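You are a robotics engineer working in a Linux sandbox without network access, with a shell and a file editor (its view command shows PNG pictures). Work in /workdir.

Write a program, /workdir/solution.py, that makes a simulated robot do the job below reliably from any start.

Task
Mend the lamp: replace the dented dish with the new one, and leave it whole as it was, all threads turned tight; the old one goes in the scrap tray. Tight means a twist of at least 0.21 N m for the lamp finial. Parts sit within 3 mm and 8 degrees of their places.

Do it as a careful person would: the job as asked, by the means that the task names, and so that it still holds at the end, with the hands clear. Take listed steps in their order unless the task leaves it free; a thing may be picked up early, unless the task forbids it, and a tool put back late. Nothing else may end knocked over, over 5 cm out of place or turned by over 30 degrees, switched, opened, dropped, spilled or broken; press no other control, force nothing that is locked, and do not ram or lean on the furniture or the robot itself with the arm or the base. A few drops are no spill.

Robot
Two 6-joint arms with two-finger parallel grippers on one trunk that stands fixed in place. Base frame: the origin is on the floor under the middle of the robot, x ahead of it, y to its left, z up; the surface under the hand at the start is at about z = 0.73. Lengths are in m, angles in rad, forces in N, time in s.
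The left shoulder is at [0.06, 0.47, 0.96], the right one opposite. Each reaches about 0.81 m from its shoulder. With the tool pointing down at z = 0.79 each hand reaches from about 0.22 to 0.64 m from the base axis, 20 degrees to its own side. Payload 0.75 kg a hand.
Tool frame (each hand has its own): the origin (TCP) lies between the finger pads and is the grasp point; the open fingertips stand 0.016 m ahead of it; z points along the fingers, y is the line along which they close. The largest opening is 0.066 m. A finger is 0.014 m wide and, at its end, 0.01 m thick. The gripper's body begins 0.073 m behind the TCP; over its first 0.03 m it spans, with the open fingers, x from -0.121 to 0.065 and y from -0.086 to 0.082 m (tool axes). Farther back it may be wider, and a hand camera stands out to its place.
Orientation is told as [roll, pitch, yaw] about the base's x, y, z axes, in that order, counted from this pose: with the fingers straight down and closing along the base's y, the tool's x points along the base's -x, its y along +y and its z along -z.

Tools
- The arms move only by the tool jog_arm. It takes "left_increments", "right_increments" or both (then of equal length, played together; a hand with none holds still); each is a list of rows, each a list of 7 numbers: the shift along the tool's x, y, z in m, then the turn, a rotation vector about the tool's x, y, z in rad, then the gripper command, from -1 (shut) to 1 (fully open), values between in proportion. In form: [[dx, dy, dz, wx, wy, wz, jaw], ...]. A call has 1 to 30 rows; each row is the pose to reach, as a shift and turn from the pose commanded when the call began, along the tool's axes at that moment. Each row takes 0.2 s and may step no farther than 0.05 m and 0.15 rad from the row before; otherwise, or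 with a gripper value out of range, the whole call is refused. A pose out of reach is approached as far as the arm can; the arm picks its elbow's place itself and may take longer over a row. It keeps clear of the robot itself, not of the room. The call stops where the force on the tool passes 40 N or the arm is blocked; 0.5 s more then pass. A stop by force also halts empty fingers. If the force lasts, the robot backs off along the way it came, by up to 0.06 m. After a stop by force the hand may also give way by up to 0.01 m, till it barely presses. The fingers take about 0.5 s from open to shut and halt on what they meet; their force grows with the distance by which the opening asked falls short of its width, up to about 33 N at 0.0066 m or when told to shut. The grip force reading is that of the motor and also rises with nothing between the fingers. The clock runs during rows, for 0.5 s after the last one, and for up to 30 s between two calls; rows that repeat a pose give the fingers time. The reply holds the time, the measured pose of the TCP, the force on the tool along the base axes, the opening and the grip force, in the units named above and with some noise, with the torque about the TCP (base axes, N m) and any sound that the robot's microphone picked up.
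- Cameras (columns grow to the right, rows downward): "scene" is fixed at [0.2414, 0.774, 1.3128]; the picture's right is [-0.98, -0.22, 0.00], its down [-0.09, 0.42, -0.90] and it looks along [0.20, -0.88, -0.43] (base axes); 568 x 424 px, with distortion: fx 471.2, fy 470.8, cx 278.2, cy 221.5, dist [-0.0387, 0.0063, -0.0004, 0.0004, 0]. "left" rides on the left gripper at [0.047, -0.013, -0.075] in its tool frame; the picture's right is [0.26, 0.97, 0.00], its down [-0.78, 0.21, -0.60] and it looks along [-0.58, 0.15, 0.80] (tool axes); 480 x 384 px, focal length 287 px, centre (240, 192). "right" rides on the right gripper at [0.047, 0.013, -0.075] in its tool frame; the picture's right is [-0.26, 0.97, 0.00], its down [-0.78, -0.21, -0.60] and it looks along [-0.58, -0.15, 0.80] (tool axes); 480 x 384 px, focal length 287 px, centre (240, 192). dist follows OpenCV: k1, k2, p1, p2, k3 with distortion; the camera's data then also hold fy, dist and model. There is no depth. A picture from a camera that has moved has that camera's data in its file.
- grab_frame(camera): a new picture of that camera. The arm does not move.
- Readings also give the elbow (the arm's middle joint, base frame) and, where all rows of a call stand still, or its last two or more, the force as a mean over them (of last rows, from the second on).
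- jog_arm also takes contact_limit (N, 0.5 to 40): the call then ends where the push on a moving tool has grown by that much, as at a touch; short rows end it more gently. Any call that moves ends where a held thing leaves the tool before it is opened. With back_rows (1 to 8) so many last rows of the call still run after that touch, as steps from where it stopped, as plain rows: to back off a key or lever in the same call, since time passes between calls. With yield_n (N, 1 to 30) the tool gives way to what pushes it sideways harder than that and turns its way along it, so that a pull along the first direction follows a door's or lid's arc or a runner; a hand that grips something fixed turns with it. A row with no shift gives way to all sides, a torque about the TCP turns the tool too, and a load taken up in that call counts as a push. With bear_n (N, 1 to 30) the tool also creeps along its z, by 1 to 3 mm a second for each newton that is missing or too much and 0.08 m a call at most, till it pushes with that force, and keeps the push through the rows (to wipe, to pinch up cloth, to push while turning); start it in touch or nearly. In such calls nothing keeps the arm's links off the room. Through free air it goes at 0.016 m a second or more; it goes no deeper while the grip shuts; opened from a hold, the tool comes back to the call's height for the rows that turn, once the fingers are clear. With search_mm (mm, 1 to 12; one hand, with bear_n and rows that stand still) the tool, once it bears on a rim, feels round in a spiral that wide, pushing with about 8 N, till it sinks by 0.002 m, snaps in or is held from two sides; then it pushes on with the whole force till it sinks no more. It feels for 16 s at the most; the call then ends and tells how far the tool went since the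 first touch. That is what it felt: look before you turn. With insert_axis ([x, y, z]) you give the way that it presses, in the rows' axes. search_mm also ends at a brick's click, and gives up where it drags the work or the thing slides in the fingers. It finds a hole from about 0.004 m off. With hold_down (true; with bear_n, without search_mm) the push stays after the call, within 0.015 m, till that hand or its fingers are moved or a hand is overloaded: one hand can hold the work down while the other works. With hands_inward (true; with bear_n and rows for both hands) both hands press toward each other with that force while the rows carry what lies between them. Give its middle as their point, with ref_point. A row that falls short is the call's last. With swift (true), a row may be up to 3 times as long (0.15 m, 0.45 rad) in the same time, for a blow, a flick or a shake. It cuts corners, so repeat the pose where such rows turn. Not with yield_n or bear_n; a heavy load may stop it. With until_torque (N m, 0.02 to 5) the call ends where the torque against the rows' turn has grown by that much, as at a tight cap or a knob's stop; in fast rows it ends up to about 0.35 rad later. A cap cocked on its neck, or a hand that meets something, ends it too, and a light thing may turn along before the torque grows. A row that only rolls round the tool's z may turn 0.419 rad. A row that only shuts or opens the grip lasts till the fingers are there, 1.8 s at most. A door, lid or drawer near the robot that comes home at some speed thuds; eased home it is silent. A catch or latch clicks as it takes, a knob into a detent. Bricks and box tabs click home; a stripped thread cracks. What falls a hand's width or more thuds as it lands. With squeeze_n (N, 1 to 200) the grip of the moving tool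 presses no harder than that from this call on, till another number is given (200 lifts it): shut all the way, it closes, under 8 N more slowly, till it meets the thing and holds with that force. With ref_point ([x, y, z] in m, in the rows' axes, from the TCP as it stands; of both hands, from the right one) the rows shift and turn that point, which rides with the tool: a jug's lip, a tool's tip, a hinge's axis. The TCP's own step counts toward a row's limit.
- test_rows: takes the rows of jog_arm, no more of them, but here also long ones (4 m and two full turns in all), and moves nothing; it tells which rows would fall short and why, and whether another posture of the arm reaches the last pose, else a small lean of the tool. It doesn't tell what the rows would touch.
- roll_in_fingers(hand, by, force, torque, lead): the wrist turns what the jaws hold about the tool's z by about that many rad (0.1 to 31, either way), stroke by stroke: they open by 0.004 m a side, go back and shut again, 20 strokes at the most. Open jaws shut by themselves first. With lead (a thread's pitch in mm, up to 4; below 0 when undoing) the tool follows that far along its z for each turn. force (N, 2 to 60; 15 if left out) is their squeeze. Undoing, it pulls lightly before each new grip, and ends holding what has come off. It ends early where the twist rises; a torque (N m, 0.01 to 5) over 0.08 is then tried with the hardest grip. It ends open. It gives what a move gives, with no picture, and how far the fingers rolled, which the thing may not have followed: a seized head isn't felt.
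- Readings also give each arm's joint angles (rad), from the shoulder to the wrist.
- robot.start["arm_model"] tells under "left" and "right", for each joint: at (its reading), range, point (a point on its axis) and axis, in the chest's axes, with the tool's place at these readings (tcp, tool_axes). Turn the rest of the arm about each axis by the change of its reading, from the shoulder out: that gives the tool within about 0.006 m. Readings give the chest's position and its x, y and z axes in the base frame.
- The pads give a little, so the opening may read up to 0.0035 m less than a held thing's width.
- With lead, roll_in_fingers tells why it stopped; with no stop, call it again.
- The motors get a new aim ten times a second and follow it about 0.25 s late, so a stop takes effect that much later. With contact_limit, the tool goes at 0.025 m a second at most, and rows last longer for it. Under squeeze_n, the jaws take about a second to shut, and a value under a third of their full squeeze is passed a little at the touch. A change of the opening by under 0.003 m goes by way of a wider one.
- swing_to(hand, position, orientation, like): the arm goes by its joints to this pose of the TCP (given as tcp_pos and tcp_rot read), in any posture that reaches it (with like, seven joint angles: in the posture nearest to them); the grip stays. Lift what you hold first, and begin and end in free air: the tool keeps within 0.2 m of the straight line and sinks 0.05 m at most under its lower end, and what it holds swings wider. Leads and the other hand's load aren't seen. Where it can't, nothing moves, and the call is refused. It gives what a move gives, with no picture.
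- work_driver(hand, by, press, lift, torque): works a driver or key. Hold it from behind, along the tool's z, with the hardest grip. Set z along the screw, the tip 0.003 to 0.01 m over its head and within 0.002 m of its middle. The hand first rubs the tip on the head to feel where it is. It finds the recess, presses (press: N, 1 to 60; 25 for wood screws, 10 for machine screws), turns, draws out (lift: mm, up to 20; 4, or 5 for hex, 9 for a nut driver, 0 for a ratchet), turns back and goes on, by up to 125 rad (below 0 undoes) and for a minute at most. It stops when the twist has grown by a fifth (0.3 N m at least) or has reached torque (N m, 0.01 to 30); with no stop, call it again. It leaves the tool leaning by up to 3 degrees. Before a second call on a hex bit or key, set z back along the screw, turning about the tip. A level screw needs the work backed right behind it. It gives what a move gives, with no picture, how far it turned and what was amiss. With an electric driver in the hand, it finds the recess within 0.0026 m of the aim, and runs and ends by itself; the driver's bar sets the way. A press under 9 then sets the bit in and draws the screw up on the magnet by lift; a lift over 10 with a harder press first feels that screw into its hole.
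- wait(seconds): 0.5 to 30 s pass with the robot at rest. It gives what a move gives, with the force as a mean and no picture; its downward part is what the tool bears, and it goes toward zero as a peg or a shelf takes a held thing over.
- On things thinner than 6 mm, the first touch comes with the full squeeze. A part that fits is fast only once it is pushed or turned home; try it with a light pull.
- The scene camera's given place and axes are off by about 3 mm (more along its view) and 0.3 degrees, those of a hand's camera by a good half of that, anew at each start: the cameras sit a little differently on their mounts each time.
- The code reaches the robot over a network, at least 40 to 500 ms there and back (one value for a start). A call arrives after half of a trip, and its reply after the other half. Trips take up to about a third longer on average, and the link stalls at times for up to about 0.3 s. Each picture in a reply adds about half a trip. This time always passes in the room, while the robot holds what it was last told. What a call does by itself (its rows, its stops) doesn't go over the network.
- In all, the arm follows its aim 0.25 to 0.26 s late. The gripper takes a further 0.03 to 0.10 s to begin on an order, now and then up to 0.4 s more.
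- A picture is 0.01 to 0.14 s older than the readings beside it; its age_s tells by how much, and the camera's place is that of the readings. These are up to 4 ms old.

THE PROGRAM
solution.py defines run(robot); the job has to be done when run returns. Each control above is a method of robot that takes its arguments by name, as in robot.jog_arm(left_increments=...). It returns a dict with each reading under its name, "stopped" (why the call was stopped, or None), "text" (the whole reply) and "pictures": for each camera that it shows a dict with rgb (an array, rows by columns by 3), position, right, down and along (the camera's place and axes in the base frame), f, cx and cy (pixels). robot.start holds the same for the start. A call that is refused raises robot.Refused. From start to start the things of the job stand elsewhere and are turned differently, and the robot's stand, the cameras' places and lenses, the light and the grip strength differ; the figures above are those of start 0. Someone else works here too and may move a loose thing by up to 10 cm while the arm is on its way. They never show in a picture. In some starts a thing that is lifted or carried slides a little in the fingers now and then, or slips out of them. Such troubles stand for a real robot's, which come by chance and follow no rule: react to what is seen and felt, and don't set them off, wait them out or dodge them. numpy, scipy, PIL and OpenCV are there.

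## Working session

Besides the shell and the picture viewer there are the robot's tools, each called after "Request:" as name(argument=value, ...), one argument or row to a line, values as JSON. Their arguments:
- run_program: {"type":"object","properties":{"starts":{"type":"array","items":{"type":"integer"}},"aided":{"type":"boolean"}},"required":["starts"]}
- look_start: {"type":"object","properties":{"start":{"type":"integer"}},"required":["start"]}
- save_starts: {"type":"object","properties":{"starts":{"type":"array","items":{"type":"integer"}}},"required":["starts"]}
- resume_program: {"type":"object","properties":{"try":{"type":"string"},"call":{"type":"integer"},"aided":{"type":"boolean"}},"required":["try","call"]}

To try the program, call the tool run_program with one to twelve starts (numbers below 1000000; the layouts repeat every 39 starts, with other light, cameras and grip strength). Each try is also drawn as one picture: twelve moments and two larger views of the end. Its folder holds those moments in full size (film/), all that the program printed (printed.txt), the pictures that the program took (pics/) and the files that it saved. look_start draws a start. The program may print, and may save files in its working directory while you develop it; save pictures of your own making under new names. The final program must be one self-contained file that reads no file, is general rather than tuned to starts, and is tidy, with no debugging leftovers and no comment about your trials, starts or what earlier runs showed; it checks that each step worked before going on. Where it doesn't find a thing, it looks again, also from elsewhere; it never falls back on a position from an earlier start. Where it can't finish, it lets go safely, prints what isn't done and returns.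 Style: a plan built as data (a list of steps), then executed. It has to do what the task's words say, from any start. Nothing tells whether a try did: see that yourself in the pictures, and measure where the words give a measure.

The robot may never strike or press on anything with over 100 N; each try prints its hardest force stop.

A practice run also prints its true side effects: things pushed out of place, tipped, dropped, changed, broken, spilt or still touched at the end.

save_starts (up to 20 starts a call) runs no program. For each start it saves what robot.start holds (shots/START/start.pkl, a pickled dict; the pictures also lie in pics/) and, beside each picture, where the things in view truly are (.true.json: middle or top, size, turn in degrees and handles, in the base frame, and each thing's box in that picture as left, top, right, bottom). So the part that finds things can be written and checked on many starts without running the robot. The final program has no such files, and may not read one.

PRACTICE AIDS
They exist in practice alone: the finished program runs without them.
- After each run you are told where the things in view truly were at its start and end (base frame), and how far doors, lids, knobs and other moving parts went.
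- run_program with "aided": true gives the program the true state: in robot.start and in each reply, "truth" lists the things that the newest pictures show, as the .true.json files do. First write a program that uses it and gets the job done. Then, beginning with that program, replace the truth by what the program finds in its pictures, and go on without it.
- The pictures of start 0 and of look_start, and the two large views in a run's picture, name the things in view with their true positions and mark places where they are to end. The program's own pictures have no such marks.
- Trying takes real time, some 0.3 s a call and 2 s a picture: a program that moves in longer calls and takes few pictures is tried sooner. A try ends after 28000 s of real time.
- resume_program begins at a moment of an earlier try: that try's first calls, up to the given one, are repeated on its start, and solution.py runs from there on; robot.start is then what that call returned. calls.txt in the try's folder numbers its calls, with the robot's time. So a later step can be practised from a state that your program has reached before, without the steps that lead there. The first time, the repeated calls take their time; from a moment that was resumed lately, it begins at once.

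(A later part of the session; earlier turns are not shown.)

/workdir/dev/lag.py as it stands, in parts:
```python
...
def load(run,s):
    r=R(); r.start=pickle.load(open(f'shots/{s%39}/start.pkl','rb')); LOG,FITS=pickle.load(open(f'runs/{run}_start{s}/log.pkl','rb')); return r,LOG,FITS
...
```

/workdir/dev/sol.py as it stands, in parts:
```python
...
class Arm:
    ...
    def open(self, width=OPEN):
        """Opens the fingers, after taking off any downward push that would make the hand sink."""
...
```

```bash
cd /workdir; cat > dev/rel.py <<'EOF'
import sys,pickle,re,numpy as np
for d in sys.argv[1:]:
    LOG,FITS=pickle.load(open(d+'/log.pkl','rb'))
    marks={int(l.split()[0]):l.split('=====')[1].strip() for l in open(d+'/dev.txt') if '=====' in l}
    print(d);on=False;line=''
    for n,k,kw,r in LOG:
        if n-1 in marks:
            if line: print(line);line=''
            on='finial' in marks[n-1]
            if on: line=' '+marks[n-1][:8]+': '
        if not on: continue
        if k=='grab_frame':
            T={t['name']:t for t in r.get('truth',[]) if 'centre' in t}
            if 'lamp foot' in T and 'lamp finial' in T and T['lamp finial']['centre'][2]>.9:
                f,g=T['lamp foot'],T['lamp finial'];line+='(%d,%d %d r%d) '%(f['centre'][0]*1000,f['centre'][1]*1000,f['yaw'],(g['yaw']-f['yaw'])%360)
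        elif 'bear_n' in kw:
            s='left' if 'left_increments' in kw else 'right'
            if abs(kw[s+'_increments'][-1][5])>.01: line+='%.2f%s '%(r[s+'_wrist_torque'][2],'!' if r['stopped'] else '')
    if line: print(line)
EOF
python dev/rel.py runs/022_start{3,5,12,22,35}
```

```text
runs/022_start3
 unscrew : (359,-101 -91 r0) (359,-101 -91 r0) (359,-101 -91 r0) -0.07 (362,-102 -89 r65) (361,-102 -87 r14) (359,-102 -86 r323) (359,-102 -86 r274) (359,-102 -86 r224) (359,-102 -86 r175) (359,-102 -86 r125) (359,-102 -86 r76) 
 screw on: (360,-101 -85 r78) 0.05 (361,-102 -85 r125) 0.02 (361,-101 -86 r171) 0.03 (361,-101 -86 r216) -0.02 (361,-100 -87 r262) 0.03 (362,-100 -87 r307) 0.03 (362,-100 -87 r352) -0.19! 
 tighten : (362,-99 -88 r50) (362,-99 -88 r50) (362,-99 -88 r50) 0.30 0.28 0.39 
runs/022_start5
 unscrew : (332,-145 -130 r0) (332,-145 -130 r0) (332,-145 -130 r0) -0.04 (335,-145 -127 r65) (335,-145 -127 r15) (335,-145 -127 r324) (335,-145 -127 r275) (335,-145 -127 r226) (335,-145 -127 r176) (335,-145 -127 r127) (335,-145 -127 r78) 
 screw on: (335,-145 -127 r69) 0.00 (335,-144 -126 r116) -0.02 (335,-141 -130 r166) 0.01 (335,-140 -131 r213) -0.01 (336,-136 -135 r262) 0.02 (336,-136 -136 r309) 0.00 (336,-136 -136 r353) -0.27! 
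 tighten : (336,-134 -138 r59) (336,-134 -138 r59) (336,-134 -138 r59) 0.30 0.26 0.38 
runs/022_start12
 unscrew : (452,-110 -138 r0) (452,-110 -138 r0) (452,-110 -138 r0) -0.08 (453,-110 -137 r67) (453,-110 -136 r17) (453,-110 -136 r327) (453,-110 -136 r277) (453,-110 -136 r228) (453,-110 -136 r178) (453,-110 -136 r129) (453,-110 -136 r79) 
 screw on: (454,-109 -136 r77) 0.00 (454,-109 -136 r124) 0.02 (454,-109 -136 r170) 0.01 (454,-109 -136 r215) 0.03 (454,-109 -136 r260) 0.07 (454,-109 -136 r306) 0.01 (454,-109 -136 r351) -0.25! 
 tighten : (454,-109 -137 r66) (454,-109 -137 r66) (454,-109 -137 r66) 0.39 0.37 0.28 
runs/022_start22
 unscrew : (514,-106 -146 r0) (514,-106 -146 r0) (514,-106 -146 r0) (514,-106 -146 r0) -0.03 (514,-106 -146 r68) (514,-107 -146 r158) (514,-107 -146 r248) (512,-106 -144 r336) (508,-105 -139 r61) (508,-105 -139 r151) (507,-104 -137 r239) (506,-104 -137 r330) (505,-104 -136 r59) (503,-103 -133 r146) (500,-103 -130 r233) (498,-102 -128 r322) (498,-102 -127 r51) (498,-102 -127 r141) (498,-102 -127 r231) (498,-102 -127 r321) (498,-102 -127 r51) (496,-101 -126 r140) (496,-101 -126 r231) (496,-101 -126 r321) (496,-102 -126 r51) (493,-102 -122 r137) (493,-102 -122 r227) (491,-102 -120 r315) (491,-102 -120 r45) 
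 unscrew : (491,-102 -120 r45) (491,-102 -120 r45) (491,-102 -120 r45) (491,-102 -120 r45) (491,-102 -120 r135) (491,-102 -120 r138) 
 screw on: (491,-101 -120 r142) 0.07 (493,-102 -120 r52) 0.07 (493,-102 -120 r321) 0.04 (493,-102 -120 r231) 0.08 (493,-102 -120 r141) 0.12 (493,-102 -120 r51) 0.12 (493,-102 -120 r320) 0.08 (493,-102 -120 r234) 0.08 (494,-101 -120 r143) 0.12 (494,-101 -120 r52) 0.08 (494,-101 -120 r322) 0.04 (494,-101 -120 r232) 0.03 (494,-101 -120 r141) 0.09 (494,-101 -120 r52) 0.10 (494,-101 -120 r322) 0.07 (494,-101 -120 r232) 0.10 (494,-101 -120 r142) 0.05 (494,-101 -120 r51) 0.07 (494,-101 -120 r321) 0.04 (494,-101 -120 r231) 0.05 (495,-101 -120 r140) 0.03 (495,-101 -121 r52) 0.05 (495,-101 -121 r322) 0.07 (495,-101 -121 r232) -0.19! 
 tighten : (495,-101 -121 r148) (495,-101 -121 r148) (495,-101 -121 r148) 0.20 0.23 0.31 0.38 0.24 0.32 0.32 
runs/022_start35
 unscrew : (474,-146 -82 r0) (474,-146 -82 r0) (474,-146 -82 r0) (474,-146 -82 r0) -0.05 (474,-146 -82 r68) (474,-146 -82 r18) (474,-146 -82 r328) (470,-146 -77 r274) (468,-146 -75 r222) (468,-146 -75 r172) (466,-146 -72 r119) (465,-146 -71 r69) 
```

```bash
cd /workdir/dev; wc -l src/*; cat build.sh; cat driver.py; cat src/a_geom.py src/b_shapes.py
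```

```text
   96 src/a_geom.py
  168 src/b_shapes.py
  158 src/c_vision.py
  273 src/d_arm.py
  224 src/e_job.py
  293 src/f_handle.py
  230 src/g_steps.py
 1442 total
#!/bin/bash
cd /workdir/dev; cat src/*.py > sol.py
import sys,traceback; sys.path.insert(0,'/workdir/dev')
import harness as H, sol
def run(robot):
    H.install(sol); robot=H.Spy(robot); jobs=[]
    init=sol.Job.__init__
    def keep(s,r): init(s,r); jobs.append(s)
    sol.Job.__init__=keep
    att=sol.attempt
    def attempt(robot,name,*a):
        H.say('=====',name); H.finish(jobs[0]); H.save_state(jobs[0]); return att(robot,name,*a)
    sol.attempt=attempt
    sol.print=lambda *a:(H.say('PRINT',*a),print(H.S['n'],*a))
    try: sol.run(robot)
    except Exception: traceback.print_exc(file=sys.stdout)
    H.finish(jobs[0])
"""Mend the temple lamp: swap its dented dish for the new one and tighten the finial again.

The hand cameras find each thing by fitting its outline to the picture. The same fit shows how
far the hand leans from what the motors read, so every grip is aimed relative to the thing itself.
Lengths are in m and angles in rad, except in the shape tables (mm, degrees).
"""
from collections import namedtuple
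from functools import partial

import cv2
import numpy as np
from scipy.spatial.transform import Rotation

MM = 0.001
UP = np.array([0.0, 0.0, 1.0])
TURN = 2 * np.pi


class Trouble(Exception):
    """A step did not work."""


class Dropped(Trouble):
    """The part is no longer in the fingers."""


# ---------------------------------------------------------------- geometry

def rot(vector):
    return Rotation.from_rotvec(vector).as_matrix()


def rotvec(matrix):
    return Rotation.from_matrix(matrix).as_rotvec()


def norm(v):
    return np.linalg.norm(v, axis=-1)


def unit(v):
    return v / np.maximum(norm(v), 1e-12)[..., None]


def bearing(v):
    return np.arctan2(v[..., 1], v[..., 0])


def wrap(angle, period=TURN):
    return (angle + period / 2) % period - period / 2


def turn_onto(a, b):
    """The shortest rotation that takes direction a to direction b."""
    axis = np.cross(a, b)
    return rot(unit(axis) * np.arctan2(norm(axis), a @ b))


class Pose:
    """A place p and axes R (columns). Called on points, it maps them to the outer frame."""

    def __init__(self, p=(0, 0, 0), R=np.eye(3)):
        self.p, self.R = np.array(p, float), np.array(R, float)

    def __call__(self, points):
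        return np.asarray(points) @ self.R.T + self.p

    def __matmul__(self, other):
        return Pose(self(other.p), self.R @ other.R)

    def __add__(self, shift):
        return Pose(self.p + shift, self.R)

    @property
    def inv(self):
        return Pose(-self.R.T @ self.p, self.R.T)

    @property
    def z(self):
        return self.R[:, 2]

    @property
    def yaw(self):
        return bearing((turn_onto(self.z, UP) @ self.R)[:, 0])

    def turned(self, R, about):
        return Pose(about + R @ (self.p - about), R @ self.R)

    def toward(self, other, share):
        return Pose(self.p + share * (other.p - self.p), rot(share * rotvec(other.R @ self.R.T)) @ self.R)


def upright(p, yaw=0.0):
    return Pose(p, rot(yaw * UP))


# ---------------------------------------------------------------- shapes of the things
# edges(eye, step) gives points on the lines that an eye sees, their directions, and the outward
# normal where a line is part of the silhouette. hides(points, rays) tells which points lie behind
# the shape, from samples along their lines of sight. cloud holds points on its surface.

class Lathe:
    """A turned body, from its outline (radius, height), bottom first."""

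    def __init__(self, outline, bore=0.0):
        self.outline = np.reshape(outline, (-1, 2)) * MM
        self.bore = bore * MM
        (_, bottom), (_, top) = self.outline[[0, -1]]
        heights = np.r_[self.outline[:, 1], np.arange(bottom, top, 0.012)]
        radii = np.interp(heights, *self.outline.T[::-1])
        self.cloud = np.array([[r * np.cos(a), r * np.sin(a), z]
                               for r, z in zip(radii, heights) for a in np.arange(16) * TURN / 16])

    def edges(self, eye, step):
        line = np.vstack([[self.bore, self.outline[0, 1]], self.outline, [self.bore, self.outline[-1, 1]]])
        sides = np.diff(line, axis=0)
        normals = unit(sides[:, ::-1] * [1, -1])
        away = norm(eye[:2]) + 1e-9
        rows = [np.zeros((0, 9))]
        for start, side, n in zip(line, sides, normals):
            lever = n[0] * start[0] - n[1] * (eye[2] - start[1])
            if abs(lever) < abs(n[0]) * away:
                count = max(1, round(norm(side) / step))
                grazing = np.arccos(lever / (n[0] * away))
                rows += [[*(start + side * (k + 0.5) / count), angle, *unit(side), 0, *n, 1]
                         for k in range(count) for angle in (-grazing, grazing)]
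        corners = list(zip(line[1:-1], normals[:-1], normals[1:]))
        if self.bore:
            inward = np.array([-1, 0])
            corners += [(line[0], inward, normals[0]), (line[-1], normals[-1], inward)]
        for (r, z), below, above in corners:
            if below[0] * above[1] > below[1] * above[0]:
                angles = np.linspace(-np.pi, np.pi, max(8, int(TURN * r / step)), endpoint=False)
                one, two = (n[0] * (away * np.cos(angles) - r) + n[1] * (eye[2] - z) > 0 for n in (below, above))
                ring = np.tile([r, z, 0, 0, 0, 1, *unit(below + above), 0], (len(angles), 1))
                ring[:, 2], ring[:, 8] = angles, (one != two) & (r > self.bore)
                rows.append(ring[(one != two) | (one & two & (below @ above < 0.6))])
        r, z, angle, along_r, along_z, around, normal_r, normal_z, outer = np.vstack(rows).T[..., None]
        out = np.hstack([np.cos(angle + bearing(eye)), np.sin(angle + bearing(eye)), 0 * angle])
        return (out * r + UP * z, out * along_r + UP * along_z + np.cross(UP, out) * around,
                (out * normal_r + UP * normal_z) * outer)

    def hides(self, points, rays):
        radius = np.interp(rays[..., 2], *self.outline.T[::-1], left=0, right=0)
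        return (np.hypot(rays[..., 0], rays[..., 1]) < radius - 0.4 * MM).any(1)


class Bowl:
    """The five-spouted bowl of a dish, from its rim (angle from a spout, radius), its height,
    and its dents (angle, depth, half width)."""

    def __init__(self, rim, height, dents=()):
        self.table = np.reshape(rim, (-1, 2)) * [np.pi / 180, MM]
        self.dents = np.reshape(dents, (-1, 3)) * [np.pi / 180, MM, np.pi / 180]
        self.height = height * MM
        self.cloud = self.rim(np.arange(30) * TURN / 30)

    def rim(self, angle):
        middle, depth, width = self.dents.T
        dent = np.exp(-0.5 * (wrap(angle[:, None] - middle) / width) ** 2) @ depth
        r = np.interp(np.abs(wrap(angle, SPOUTS)), *self.table.T) - dent
        return np.stack([r * np.cos(angle), r * np.sin(angle), self.height - 0.47 * dent], -1)

    def edges(self, eye, step):
        angle = np.linspace(0, TURN, int(0.25 / step), endpoint=False)
        outer, along = self.rim(angle), unit(self.rim(angle + 0.02) - self.rim(angle - 0.02))
        inner = outer * [0.928, 0.928, 1.02]
        return np.r_[outer, inner], np.r_[along, along], np.r_[np.cross(along, UP), 0 * along]

    def hides(self, points, rays):
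        def depth(q):
            share = norm(q[..., :2]) / np.interp(np.abs(wrap(bearing(q), SPOUTS)), *self.table.T)
            floor = self.height * np.maximum((share - 0.45) / 0.55, 0.16)
            return np.minimum(q[..., 2] - floor, self.height - q[..., 2])

        held_in = (depth(points) > -MM) & (points[:, 2] > 7 * MM) & (rays[:, -1, 2] > points[:, 2] + 0.04)
        return (depth(rays) > 0.3 * MM).any(1) & ~held_in


class Tray:
    """A square tray, from its half widths at the bottom and the rim, and its height."""

    def __init__(self, bottom, rim, height):
        self.rings = ((bottom * MM, 0.0), (rim * MM, height * MM))
        self.cloud = self.edges(UP, 0.015)[0]

    def edges(self, eye, step):
        rows = []
        for out in np.array([[1, 0, 0], [0, 1, 0], [-1, 0, 0], [0, -1, 0]]):
            along, facing = np.cross(UP, out), eye @ out > self.rings[1][0] + 0.1 * eye[2]
            for half, z in self.rings[0 if facing else 1:]:
                rows += [(out * half + along * s + UP * z, along, out * (not (facing and z)))
                         for s in np.arange(0.012 - half, half - 0.012, step)]
        return np.transpose(rows, (1, 0, 2))

    def hides(self, points, rays):
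        return np.zeros(len(points), bool)


class Fingers:
    """The straight edges of the two open fingers, in the tool frame."""

    OUTLINE = np.array([[25, 27.8, -55], [9, 0.5, 15.5], [-0.4, -0.2, 14], [-27.3, 7.5, -55]]) * MM
    hides = Tray.hides

    @classmethod
    def corners(cls, width):
        return [(cls.OUTLINE + [0, width / 2, 0]) * [1, side, 1] for side in (-1, 1)]

    def edges(self, eye, step):
        rows = [(a + (b - a) * share, unit(b - a), np.zeros(3))
                for finger in self.corners(OPEN) for a, b in zip(finger, finger[1:])
                for share in np.linspace(0, 1, int(norm(b - a) / step) + 3)[1:-1]]
        return np.transpose(rows, (1, 0, 2))


OPEN = 0.066          # largest opening of the fingers
SPOUTS = TURN / 5     # angle between two spouts of a dish
BOARD = 0.745         # rough height of the work board
ROD_TIP = 0.203       # above the bottom of the foot
PITCH = 0.001         # of the finial's thread

HUB = Lathe([21.3, 0, 21, 3.5, 11.3, 3.6, 11.2, 14, 12.1, 15, 12.3, 34, 13.1, 35.5, 13.7, 40], 3.5)
RIM = [0, 59, 2.5, 58.2, 5, 56.2, 8, 53.1, 12, 49.5, 18, 47.7, 36, 47.6]
SHAPES = {
    'foot': [Lathe([58, 0, 59, 3.6, 56, 7.4, 50.3, 13.8, 43.7, 20, 35, 26, 22, 31, 15, 34, 12, 37, 15.5, 40, 14, 44]),
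             Lathe([3, 44, 3, ROD_TIP / MM])],
    'long stem': [Lathe([14, 0, 15.5, 1.6, 15.6, 4.8, 13.5, 6.5, 9.5, 8, 13.2, 11.8, 14.5, 16, 14.5, 20.6, 13, 24.6,
                         9.5, 29, 13, 33.4, 14.5, 37.4, 14.5, 42, 13.2, 46.2, 9.5, 50, 13.5, 51.5, 15.6, 53.2,
                         15.5, 56.4, 14, 58], 3.5)],
    'dented dish': [HUB, Bowl(RIM, 21.8, [178.5, 5.5, 10.4, 252, 4.6, 8.3, 323.6, 7.9, 13.8])],
    'new dish': [HUB, Bowl(RIM, 21.8)],
    'short stem': [Lathe([14.4, 0, 15.7, 1.4, 15.7, 5.2, 13.5, 6.5, 9.5, 8, 12.5, 10, 13.6, 13, 12.3, 16, 9.4, 18,
                          12.3, 20, 13.6, 23, 12.5, 26, 9.5, 28, 13.5, 29.5, 15.7, 30.8, 15.7, 34.6, 14.4, 36], 3.5)],
    'collar': [Lathe([14.4, 0, 17.7, 2.3, 20.1, 4.8, 21.5, 8.5, 21.6, 18], 3.5)],
    'finial': [Lathe([14.7, 0, 14.6, 14.2, 7.6, 16.3, 11.3, 19.3, 13, 23, 12.8, 26.9, 10.6, 30.9, 5.5, 34, 8, 35.8,
                      4, 38.1, 4.5, 41.1, 3.1, 47, 0.4, 52])],
    'tray': [Tray(73, 75, 24)],
}

# seat: height of the part's bottom in the lamp. The pads, 'ahead' of the TCP, take it at the
# height 'grip', where it is 'width' wide; they come to it with the given opening.
Part = namedtuple('Part', 'seat height grip ahead width opening')
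PARTS = {
    'foot': Part(0.0, 0.044, 0, 0, 0, 0),
    'long stem': Part(0.044, 0.058, 0, 0, 0, 0),
    'dented dish': Part(0.102, 0.040, 0.037, 0.0, 0.0265, 0.052),
    'new dish': Part(0.102, 0.040, 0.037, 0.0, 0.0265, 0.052),
    'short stem': Part(0.142, 0.036, 0.032, -0.006, 0.0296, OPEN),
    'collar': Part(0.178, 0.018, 0.014, 0.007, 0.0425, OPEN),
    'finial': Part(0.196, 0.052, 0.010, 0.010, 0.0283, OPEN),
}


def model_of(name):
    """A model is a list of (shape, height of its bottom)."""
    return [(shape, 0.0) for shape in SHAPES[name]]


def cloud_of(model):
    points = np.vstack([shape.cloud + level * UP for shape, level in model])
    return points[np.unique(np.round(points / 0.012), axis=0, return_index=True)[1]]
```

```bash
cd /workdir/dev; cat src/c_vision.py src/d_arm.py
```

```text
# ---------------------------------------------------------------- finding a shape in a picture

# score: the share of its visible edge points that a fit found; count: how many are visible;
# on_red: the share of its silhouette that stands out from the board; merit: for ranking fits.
Fit = namedtuple('Fit', 'pose score count on_red merit', defaults=(0.0, 0, 0.0, 0.0))


def best_of(fits):
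    return max(fits, key=lambda fit: fit.merit)


def sample(image, uv, mode=cv2.INTER_LINEAR):
    grid = np.clip(uv, -9, 9999).astype(np.float32).reshape(len(uv), -1, 2)
    return cv2.remap(image, grid, None, mode).reshape(uv.shape[:-1] + image.shape[2:])


def doubled(normals):
    """Directions as (cos, sin) of twice their angle, so that opposite ones are alike."""
    return np.stack([normals[:, 0] ** 2 - normals[:, 1] ** 2, 2 * normals[:, 0] * normals[:, 1]], 1)


def uncertainty(pose, pivot, shift, lean=0.002, spin=0.002, aim=0.0):
    """Covariance of a pose's (shift, turn): its own, and that of the camera's aim about the pivot."""
    own = np.diag(np.r_[np.broadcast_to(shift, 3), lean, lean, spin] ** 2)
    lever = np.r_[np.cross(np.eye(3), pose.p - pivot).T, np.eye(3)]
    return own + lever @ lever.T * aim ** 2


class Picture:
    """A hand camera's picture, as maps of its edges and of the board's red."""

    def __init__(self, shot, tool, mount):
        self.rgb, self.tool, self.camera = shot['rgb'], tool, tool @ mount
        self.f, self.centre = shot['f'], np.array([shot['cx'], shot['cy']]) - 0.5
        smooth = cv2.GaussianBlur(self.rgb.astype(np.float32), (0, 0), 0.8)
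        gx, gy = (cv2.Sobel(smooth, -1, *order) / 8 for order in ((1, 0), (0, 1)))
        xx, yy, xy = (gx * gx).sum(2), (gy * gy).sum(2), (gx * gy).sum(2)
        self.tensor = np.dstack([xx - yy, 2 * xy, xx + yy])
        self.field = self.tensor[..., :2] / (self.tensor[..., 2:] + 60)
        self.red = np.clip((np.log(smooth + 8) @ np.float32([1, -2, 1]) - 0.15) / 0.35, 0, 1)
        self.free = np.zeros(xx.shape, np.uint8)
        self.free[3:-3, 3:-3] = 1

    def project(self, points):
        local = (points - self.camera.p) @ self.camera.R
        return local[..., :2] / np.maximum(local[..., 2:], 0.005) * self.f + self.centre

    def shows(self, uv):
        return sample(self.free, uv, cv2.INTER_NEAREST) > 0

    def cover(self, uv):
        """Leaves the region around these picture points out of all later fits."""
        hull = cv2.convexHull(np.round(uv).astype(np.int32))
        cv2.fillPoly(self.free, [hull], 0)
        cv2.polylines(self.free, [hull], True, 0, 7)

    def cover_fingers(self, width):
        for corners in Fingers.corners(width):
            a, b, c, d = self.project(self.tool(corners))
            self.cover(np.array([b + 900 * unit(a - b), b, c, c + 900 * unit(d - c)]))

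    def cover_thing(self, model, pose):
        points = pose(np.vstack([shape.cloud + level * UP for shape, level in model]))
        if ((points - self.camera.p) @ self.camera.z).min() > 0.01:
            self.cover(self.project(points))

    def outline(self, model, pose, spacing=3.0):
        """The model's visible edges in its own frame: rows of point, direction, normal, shape number."""
        eye = pose.inv(self.camera.p)
        rows = []
        for number, (shape, level) in enumerate(model):
            step = spacing * norm(eye - (level + 0.02) * UP) / self.f
            points, along, outward = shape.edges(eye - level * UP, step)
            rows.append(np.c_[points + level * UP, along, outward, np.full(len(points), number)])
        edges = np.vstack(rows)
        rays = edges[:, None, :3] + unit(eye - edges[:, None, :3]) * np.linspace(0.04, 0.42, 45)[:, None] ** 2
        for shape, level in model:
            seen = ~shape.hides(edges[:, :3] - level * UP, rays - level * UP)
            edges, rays = edges[seen], rays[seen]
        return edges

    def lines(self, edges, pose):
        """The edge points in space, in the picture, and their outward normals in the picture."""
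        points = pose(edges[:, :3])
        uv = self.project(points)
        along, outward = (self.project(points + 1e-4 * edges[:, k:k + 3] @ pose.R.T) - uv for k in (3, 6))
        normals = unit(along)[:, ::-1] * [1, -1]
        return points, uv, normals * np.where((outward * normals).sum(1) < 0, -1, 1)[:, None]

    def match(self, edges, pose, reach):
        """For each edge point: how a step of the pose moves it, how far along its normal the picture has
        that edge, how surely, how much redder it is outside, and whether the point is in view."""
        points, uv, normals = self.lines(edges, pose)
        offsets = np.arange(-reach - 1, reach + 1.1, 0.5)
        across = uv[:, None] + offsets[:, None] * normals[:, None]
        tensor = sample(self.tensor, across)
        strength = np.sqrt(np.maximum(2 * (tensor[..., :2] * doubled(normals)[:, None]).sum(2) - tensor[..., 2], 0))
        outside, inside = (sample(self.red, across + side * normals[:, None]) for side in (2.5, -2.5))
        redder = (outside - inside) * edges[:, 6:9].any(1)[:, None]
        merit = ((1 + 0.8 * redder) * strength / (strength + 12) * np.exp(-0.5 * (offsets / reach) ** 2))[:, 1:-1]
        merit *= (strength[:, 1:-1] >= strength[:, :-2]) & (strength[:, 1:-1] > strength[:, 2:])
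        each, best = np.arange(len(uv)), merit.argmax(1) + 1
        before, peak, after = (strength[each, best + k] for k in (-1, 0, 1))
        offset = offsets[best] + np.clip((before - after) / np.minimum(before - 2 * peak + after, -1e-6), -1, 1) / 4
        sure = (merit.max(1) > 0) * peak ** 2 / (peak ** 2 + 40) * np.minimum(1 + 0.8 * redder[each, best], 1)
        slope = np.c_[normals * self.f, -(normals * (uv - self.centre)).sum(1)] @ self.camera.R.T
        slope /= np.maximum((points - self.camera.p) @ self.camera.z, 0.005)[:, None]
        return np.c_[slope, np.cross(points - pose.p, slope)], offset, sure, redder[each, best], self.shows(uv)

    def refine(self, model, pose, prior, spread, rounds=((8, 6), (4, 3, 2), (2, 2))):
        """Robust Gauss-Newton fit of the pose; spread is its covariance around the prior."""
        stiffness = np.linalg.inv(spread)
        for reaches in rounds:
            edges = self.outline(model, pose)
            if len(edges) < 8:
                return Fit(pose)
            for reach in reaches:
                jacobian, offset, sure, redder, shown = self.match(edges, pose, reach)
                drift = np.r_[pose.p - prior.p, rotvec(pose.R @ prior.R.T)]
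                step = np.zeros(6)
                for _ in range(4):
                    weight = 0.25 * shown * sure / ((reach / 3) ** 2 + (offset - jacobian @ step) ** 2)
                    step = np.linalg.solve(jacobian.T * weight @ jacobian + stiffness,
                                           jacobian.T @ (weight * offset) - stiffness @ drift)
                pose = Pose(pose.p + step[:3], rot(step[3:]) @ pose.R)
        good = shown * sure * np.exp(-0.5 * ((offset - jacobian @ step) / 0.9) ** 2)
        count, silhouette = int(shown.sum()), (shown & edges[:, 6:9].any(1)).sum()
        return Fit(pose, good.sum() / max(count, 1), count, good @ redder / max(silhouette, 1),
                   good @ (1 + 0.8 * redder) - 0.25 * count)

    def search(self, model, priors, spread, tries=4000, keep=4):
        """Tries many poses around the priors on blurred edge maps, then refines the best few."""
        fields = [cv2.GaussianBlur(self.field * self.free[..., None], (0, 0), blur) for blur in (5, 3.5, 2.5)]
        random, root = np.random.default_rng(0), np.linalg.cholesky(spread)
        hopefuls = []
        for prior in priors:
            edges = self.outline(model, prior, 6.0)
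            if len(edges) < 8:
                continue
            edges = edges[::len(edges) // 160 + 1]
            points, _, normals = self.lines(edges, prior)
            best = np.zeros((1, 6))
            for field, count, width in zip(fields, (tries, tries // 3, tries // 4), (1, 0.25, 0.1)):
                steps = best[np.arange(count) % len(best)] + width * random.normal(size=(count, 6)) @ root.T
                steps = np.r_[best, steps]
                uv = self.project((points - prior.p) @ rot(-steps[:, 3:]) + prior.p + steps[:, None, :3])
                score = (sample(field, uv) * doubled(normals)).sum(2).mean(1)
                order = np.argsort(-score)[:40]
                best = steps[order]
            tried = []
            for k in order:
                if all(norm(uv[k] - uv[other]).mean() > 6 for other in tried):
                    tried.append(k)
                    hopefuls.append((score[k], Pose(prior.p + steps[k, :3], rot(steps[k, 3:]) @ prior.R), prior))
        hopefuls.sort(key=lambda h: -h[0])
        fits = [self.refine(model, pose, prior, spread) for _, pose, prior in hopefuls[:keep]]
        return best_of(fits + [self.refine(model, priors[0], priors[0], spread, ((4, 3), (2, 2)))])

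# ---------------------------------------------------------------- moving an arm
# Joints: heading, rise of the upper arm, bend of the elbow, forearm roll, wrist pitch, hand roll.

LOWEST = np.array([-2.2, 0.19, 0.1, -2.2, 0.28, -2.95])
HIGHEST = np.array([2.2, 2.6, 2.6, 2.2, 2.12, 2.95])
FINGERS_DOWN = np.diag([-1.0, 1.0, -1.0])


def euler(axes, angles):
    return Rotation.from_euler(axes, angles).as_matrix()


def camera_pose(shot):
    return Pose(shot['position'], rot(rotvec(np.transpose([shot['right'], shot['down'], shot['along']]))))


class Arm:
    """One arm. Its poses are those of the true hand, as far as its camera has shown them."""

    def __init__(self, robot, side):
        self.robot, self.side = robot, side
        model = robot.start['arm_model'][side]
        shoulder, elbow, wrist = np.array(model['point'])[[1, 3, 5]]
        self.shoulder = shoulder + robot.start['chest position']
        self.upper, self.fore, self.hand = norm(elbow - shoulder), norm(wrist - elbow), norm(model['tcp'] - wrist)
        self.true_turn = np.eye(3)      # from the hand's axes as read to its true axes
        self.turns = {}                 # the same, as last seen at each thing
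        self.ways = np.zeros(6)         # at which end of its play each joint stands
        self.jaw = 1.0
        self.load = self.load_pose = None
        self.note(robot.start)
        self.given_mount = self.mount = self.as_read.inv @ camera_pose(robot.start['pictures'][side])

    def note(self, reply):
        self.reply = reply
        self.as_read = Pose(self.read('tcp_pos'), euler('xyz', self.read('tcp_rot')) @ FINGERS_DOWN)

    def read(self, name):
        return np.array(self.reply[f'{self.side}_{name}'])

    @property
    def tool(self):
        return Pose(self.as_read.p, self.true_turn @ self.as_read.R)

    @property
    def q(self):
        return self.solve(self.tool)[0]

    def recall(self, thing):
        """The hand's error changes with the posture, so a return to a thing goes by what was seen there."""
        self.true_turn = self.turns.get(thing, self.true_turn)

    def heading_to(self, point):
        return bearing(point - self.shoulder)

    def solve(self, pose):
        """The joints for a pose, and how far the arm could still stretch there."""
        R = self.true_turn.T @ pose.R
        wrist = pose.p - self.hand * R[:, 2] - self.shoulder
        a, b, c = self.upper, self.fore, norm(wrist)
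        bend = np.arccos(np.clip((c * c - a * a - b * b) / (2 * a * b), -1, 1))
        rise = np.arctan2(wrist[2], norm(wrist[:2])) + np.arctan2(b * np.sin(bend), a + b * np.cos(bend))
        M = euler('ZY', [bearing(wrist), np.pi / 2 - rise + bend]).T @ R
        q = [bearing(wrist), rise, bend, bearing(M[:, 2]), np.arccos(np.clip(M[2, 2], -1, 1)), bearing(M[2] * [-1, 1, 0])]
        return np.array(q), a + b - c

    def reaches(self, pose, spare=0.005):
        q, stretch = self.solve(pose)
        return stretch >= spare and (q > LOWEST).all() and (q < HIGHEST).all()

    def links(self, q):
        """Elbow, wrist, TCP and hand axes (as read) for rows of joints."""
        heading, rise, bend = np.atleast_2d(q).T[:3]
        upper = euler('ZY', np.c_[heading, np.pi / 2 - rise])
        fore = euler('ZY', np.c_[heading, np.pi / 2 - rise + bend])
        R = fore @ euler('ZYZ', np.atleast_2d(q)[:, 3:])
        elbow = self.shoulder + self.upper * upper[..., 2]
        wrist = elbow + self.fore * fore[..., 2]
        return elbow, wrist, wrist + self.hand * R[..., 2], R

    def within_reach(self, pose):
        """The pose, with the fingers tipped outward as far as it takes to reach it."""
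        sideways = rot(self.heading_to(pose.p) * UP)[:, 1]
        for tip in np.arange(0, 1.0, 0.03):
            tipped = pose.turned(rot(-tip * sideways), pose.p)
            if self.solve(tipped)[1] >= 0.008:
                break
        return tipped

    def boxes(self):
        """Boxes in the tool frame (lowest and highest corner) that hold the hand and its load."""
        half = self.read('width') / 2
        boxes = [[[-0.014, -half - 0.016, -0.02], [0.014, half + 0.016, 0.016]],
                 [[-0.03, -half - 0.03, -0.073], [0.03, half + 0.03, -0.02]],
                 [[-0.121, -0.088, -0.14], [0.067, 0.088, -0.073]],
                 [[-0.05, -0.05, -0.24], [0.05, 0.05, -0.14]]]
        return np.array(boxes)

    def body(self):
        """Points on this arm, for the other one to keep away from."""
        elbow, wrist, _, _ = self.links(self.q)
        corners = [np.where([k & 1, k & 2, k & 4], high, low) for low, high in self.boxes() for k in range(8)]
        return np.vstack([np.linspace(self.shoulder, elbow[0], 7), np.linspace(elbow[0], wrist[0], 7), self.tool(corners)])

    def gaps(self, q, obstacles):
        """For rows of joints, the least distance to the obstacles (rows of point and radius)."""
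        elbow, wrist, tcp, R = self.links(q)
        R = self.true_turn @ R
        points, radius = obstacles[:, :3], obstacles[:, 3]
        local = (points - tcp[:, None]) @ R
        gaps = [norm(np.maximum(np.maximum(low - local, local - high), 0)) for low, high in self.boxes()]
        axis, offset = unit(wrist - elbow)[:, None], points - elbow[:, None]
        gaps.append(norm(offset - axis * np.clip((offset * axis).sum(2), 0, self.fore)[..., None]) - 0.04)
        if self.load:
            local = self.load_pose.inv(local)
            girth = max(norm(shape.cloud[:, :2]).max() for shape in SHAPES[self.load])
            half = PARTS[self.load].height / 2
            gaps.append(np.hypot(np.maximum(norm(local[..., :2]) - girth, 0),
                                 np.maximum(np.abs(local[..., 2] - half) - half, 0)))
        body = np.array([[x, y, -0.073] for x in (-0.121, 0.067) for y in (-0.088, 0.088)])
        lowest = (tcp[:, 2:] + R[:, 2] @ body.T).min(1)
        return np.minimum((np.min(gaps, 0) - radius).min(1), lowest - BOARD)

    def jog(self, rows, **options):
        rows = [[*map(float, row), self.jaw] for row in rows]
        self.note(self.robot.jog_arm(**{self.side + '_increments': rows}, **options))
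        stopped = self.reply['stopped']
        if stopped and 'left the tool' in stopped:
            raise Dropped(f'the {self.load} slipped out of the fingers')
        return stopped

    def aim_for(self, q):
        """A joint trails its aim by its play. The shoulder's play and sag grow with the arm's lever."""
        lever = self.upper * np.cos(q[1]) + self.fore * np.cos(q[1] - q[2])
        play, sag = np.array([[2, 1.5 + 22 * lever, 5.5, 4, 4, 3], [0, 40 * lever, 0, 0, 0, 0]]) / 1000
        return q + self.ways * play + sag

    def follow(self, path, pace=1.0, relax=False, **options):
        """Goes through rows of joints, aiming beyond each by the joints' play. Returns why it stopped.
        With relax, the aim comes back to the middle of the play at the end, so that nothing creeps on."""
        fine = [self.q]
        for q in path:
            _, _, tcp, R = self.links(np.linspace(fine[-1], q, 9))
            shift = norm(np.diff(tcp, axis=0)).max() / 0.03
            turn = norm(rotvec(R[1:] @ R[:-1].transpose(0, 2, 1))).max() / 0.095
            fine += list(np.linspace(fine[-1], q, int(8 * max(shift, turn) / pace) + 2)[1:])
        for first in range(1, len(fine), 26):
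            last = self.q
            aims = [self.aim_for(last)]
            for q in fine[first:first + 26]:
                self.ways = np.where(np.abs(q - last) > 0.0008, np.sign(q - last), self.ways)
                aims.append(self.aim_for(q))
                last = q
            if relax and last is fine[-1]:
                self.ways = np.zeros(6)
                aims += [aims[-1]] * 2 + [self.aim_for(last)] * 2
            _, _, tcp, R = self.links(aims)
            stopped = self.jog(np.c_[(tcp[1:] - tcp[0]) @ R[0], rotvec(R[0].T @ R[1:])], **options)
            if stopped and not options:
                raise Trouble(f'the {self.side} arm was stopped: {stopped}')
            if stopped:
                return stopped
        return None

    def move(self, goal, pace=0.6, relax=True):
        """Moves the TCP on a straight line."""
        start = self.tool
        count = int(norm(goal.p - start.p) / (0.025 * pace)) + 1
        path = [self.solve(self.within_reach(start.toward(goal, (k + 1) / count)))[0] for k in range(count)]
        if np.abs(np.diff([self.q, *path], axis=0)).max() > 2:
            raise Trouble(f'the {self.side} wrist cannot turn that way')
        self.follow(path, pace, relax)

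    def settle(self, goal, within=(0.001, 0.001, 0.0015)):
        """Moves there, and again until the hand has arrived within these limits along its axes."""
        for attempt in range(8):
            miss = goal.inv @ self.tool
            if norm(miss.p / within) < 1 + 0.1 * attempt and norm(rotvec(miss.R)) < 0.015:
                break
            self.move(goal)

    def travel(self, goal, obstacles):
        """Goes to a pose by the shortest way that keeps clear of the obstacles."""
        ends = self.q, self.solve(goal)[0]
        if not self.reaches(goal, 0.002):
            raise Trouble(f'the {self.side} hand cannot reach {goal.p.round(3)}')

        def raised(pose, height, pull):
            inward = -rot(self.heading_to(pose.p) * UP)[:, 0]
            via = self.within_reach(pose + max(height - pose.p[2], 0) * UP + pull * inward)
            return np.clip(self.solve(via)[0], LOWEST, HIGHEST)

        def cost(route):
            legs = list(zip(route, route[1:]))
            path = np.vstack([np.linspace(a, b, int(np.abs(b - a)[:5].max() / 0.03 + abs(b - a)[5] / 0.15) + 2)
                              for a, b in legs])
            gaps = self.gaps(path, obstacles)
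            _, _, tcp, _ = self.links(path)
            steps = norm(np.diff(tcp, axis=0)) + 0.03 * np.abs(np.diff(path[:, 5]))
            blocked = gaps.min() < min(0.012, gaps[0] - 0.003, gaps[-1] - 0.003)
            return 100 * blocked + steps @ (1 + (np.maximum(0.05 - gaps[1:], 0) / 0.01) ** 2), gaps.min()

        least, gap = cost(ends)
        route = ends
        if gap < 0.04:
            for height in (0.0, 0.9, 0.97, 1.04, 1.1):
                for pull in (0.0, 0.08, 0.18):
                    one, two = raised(self.tool, height, pull), raised(goal, height, pull)
                    for vias in ([one], [two], [one, two]):
                        price = cost([ends[0], *vias, ends[1]])[0]
                        if price < least:
                            least, route = price, [ends[0], *vias, ends[1]]
        if least >= 100:
            raise Trouble(f'the {self.side} hand has no free way to {goal.p.round(3)}')
        self.follow(route[1:], relax=True)

    def strain(self, poses, obstacles):
        """For each pose, how cramped and contorted the arm is there; infinite where it will not do."""
        solved = [self.solve(pose) for pose in poses]
        q, stretch = (np.array(column) for column in zip(*solved))
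        possible = (stretch > 0.008) & (q > LOWEST).all(1) & (q < HIGHEST).all(1)
        gaps = np.zeros(len(q))
        if possible.any():
            gaps[possible] = self.gaps(q[possible], obstacles)
        costs = 60 * np.maximum(0.045 - gaps, 0) + 15 * np.maximum(0.03 - stretch, 0) + 2 * np.maximum(0.55 - q[:, 4], 0)
        costs += 0.3 * np.abs(q[:, 3]) + 0.1 * np.abs(q[:, 5]) + 2 * (np.abs(q[:, 5]) > 2.7)
        return np.where(gaps > 0.012, costs, np.inf)

    def roll(self, by, step=0.38, **options):
        """Turns the hand about its own z. Returns why it stopped."""
        count = int(abs(by) / step) + 1
        self.ways[5] = np.sign(by)
        return self.jog([[0, 0, 0, 0, 0, by * (k + 1) / count] for k in range(count)], **options)

    def open(self, width=OPEN):
        """Opens the fingers, after taking off any downward push that would make the hand sink."""
        push = self.read('wrist_force')[2] - 4
        if push > 0 and self.jaw == -1:
            self.jog([np.r_[min(push, 15) * MM * self.tool.R[2], 0, 0, 0]])
            self.ways = np.zeros(6)
        self.jaw = 2 * width / OPEN - 1
        self.jog([np.zeros(6)])

    def shut(self, force):
        self.jaw = -1.0
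        self.jog([np.zeros(6)], squeeze_n=force)
        return float(self.read('width'))

    def pressing(self, force):
        """The options for a move in which the hand bears straight down with this force."""
        return dict(bear_n=force, insert_axis=(-self.tool.R[2]).tolist())

    def press_down(self, force, depth, **options):
        """Lowers the hand by about this depth, or until it bears on something."""
        self.jog(np.zeros((int(depth / 0.004) + 1, 6)), **self.pressing(force), **options)

    def twist(self):
        """The torque with which the hand turns about its own z."""
        return -self.read('wrist_torque') @ self.tool.z

    def picture(self, covered=True):
        shot = self.robot.grab_frame(camera=self.side)['pictures'][self.side]
        self.as_read = camera_pose(shot) @ self.given_mount.inv
        picture = Picture(shot, self.tool, self.mount)
        if covered:
            self.cover_hand(picture)
        return picture

    def cover_hand(self, picture):
        picture.cover_fingers(self.read('width'))
        if self.load:
            picture.cover_thing(model_of(self.load), self.tool @ self.load_pose)
```

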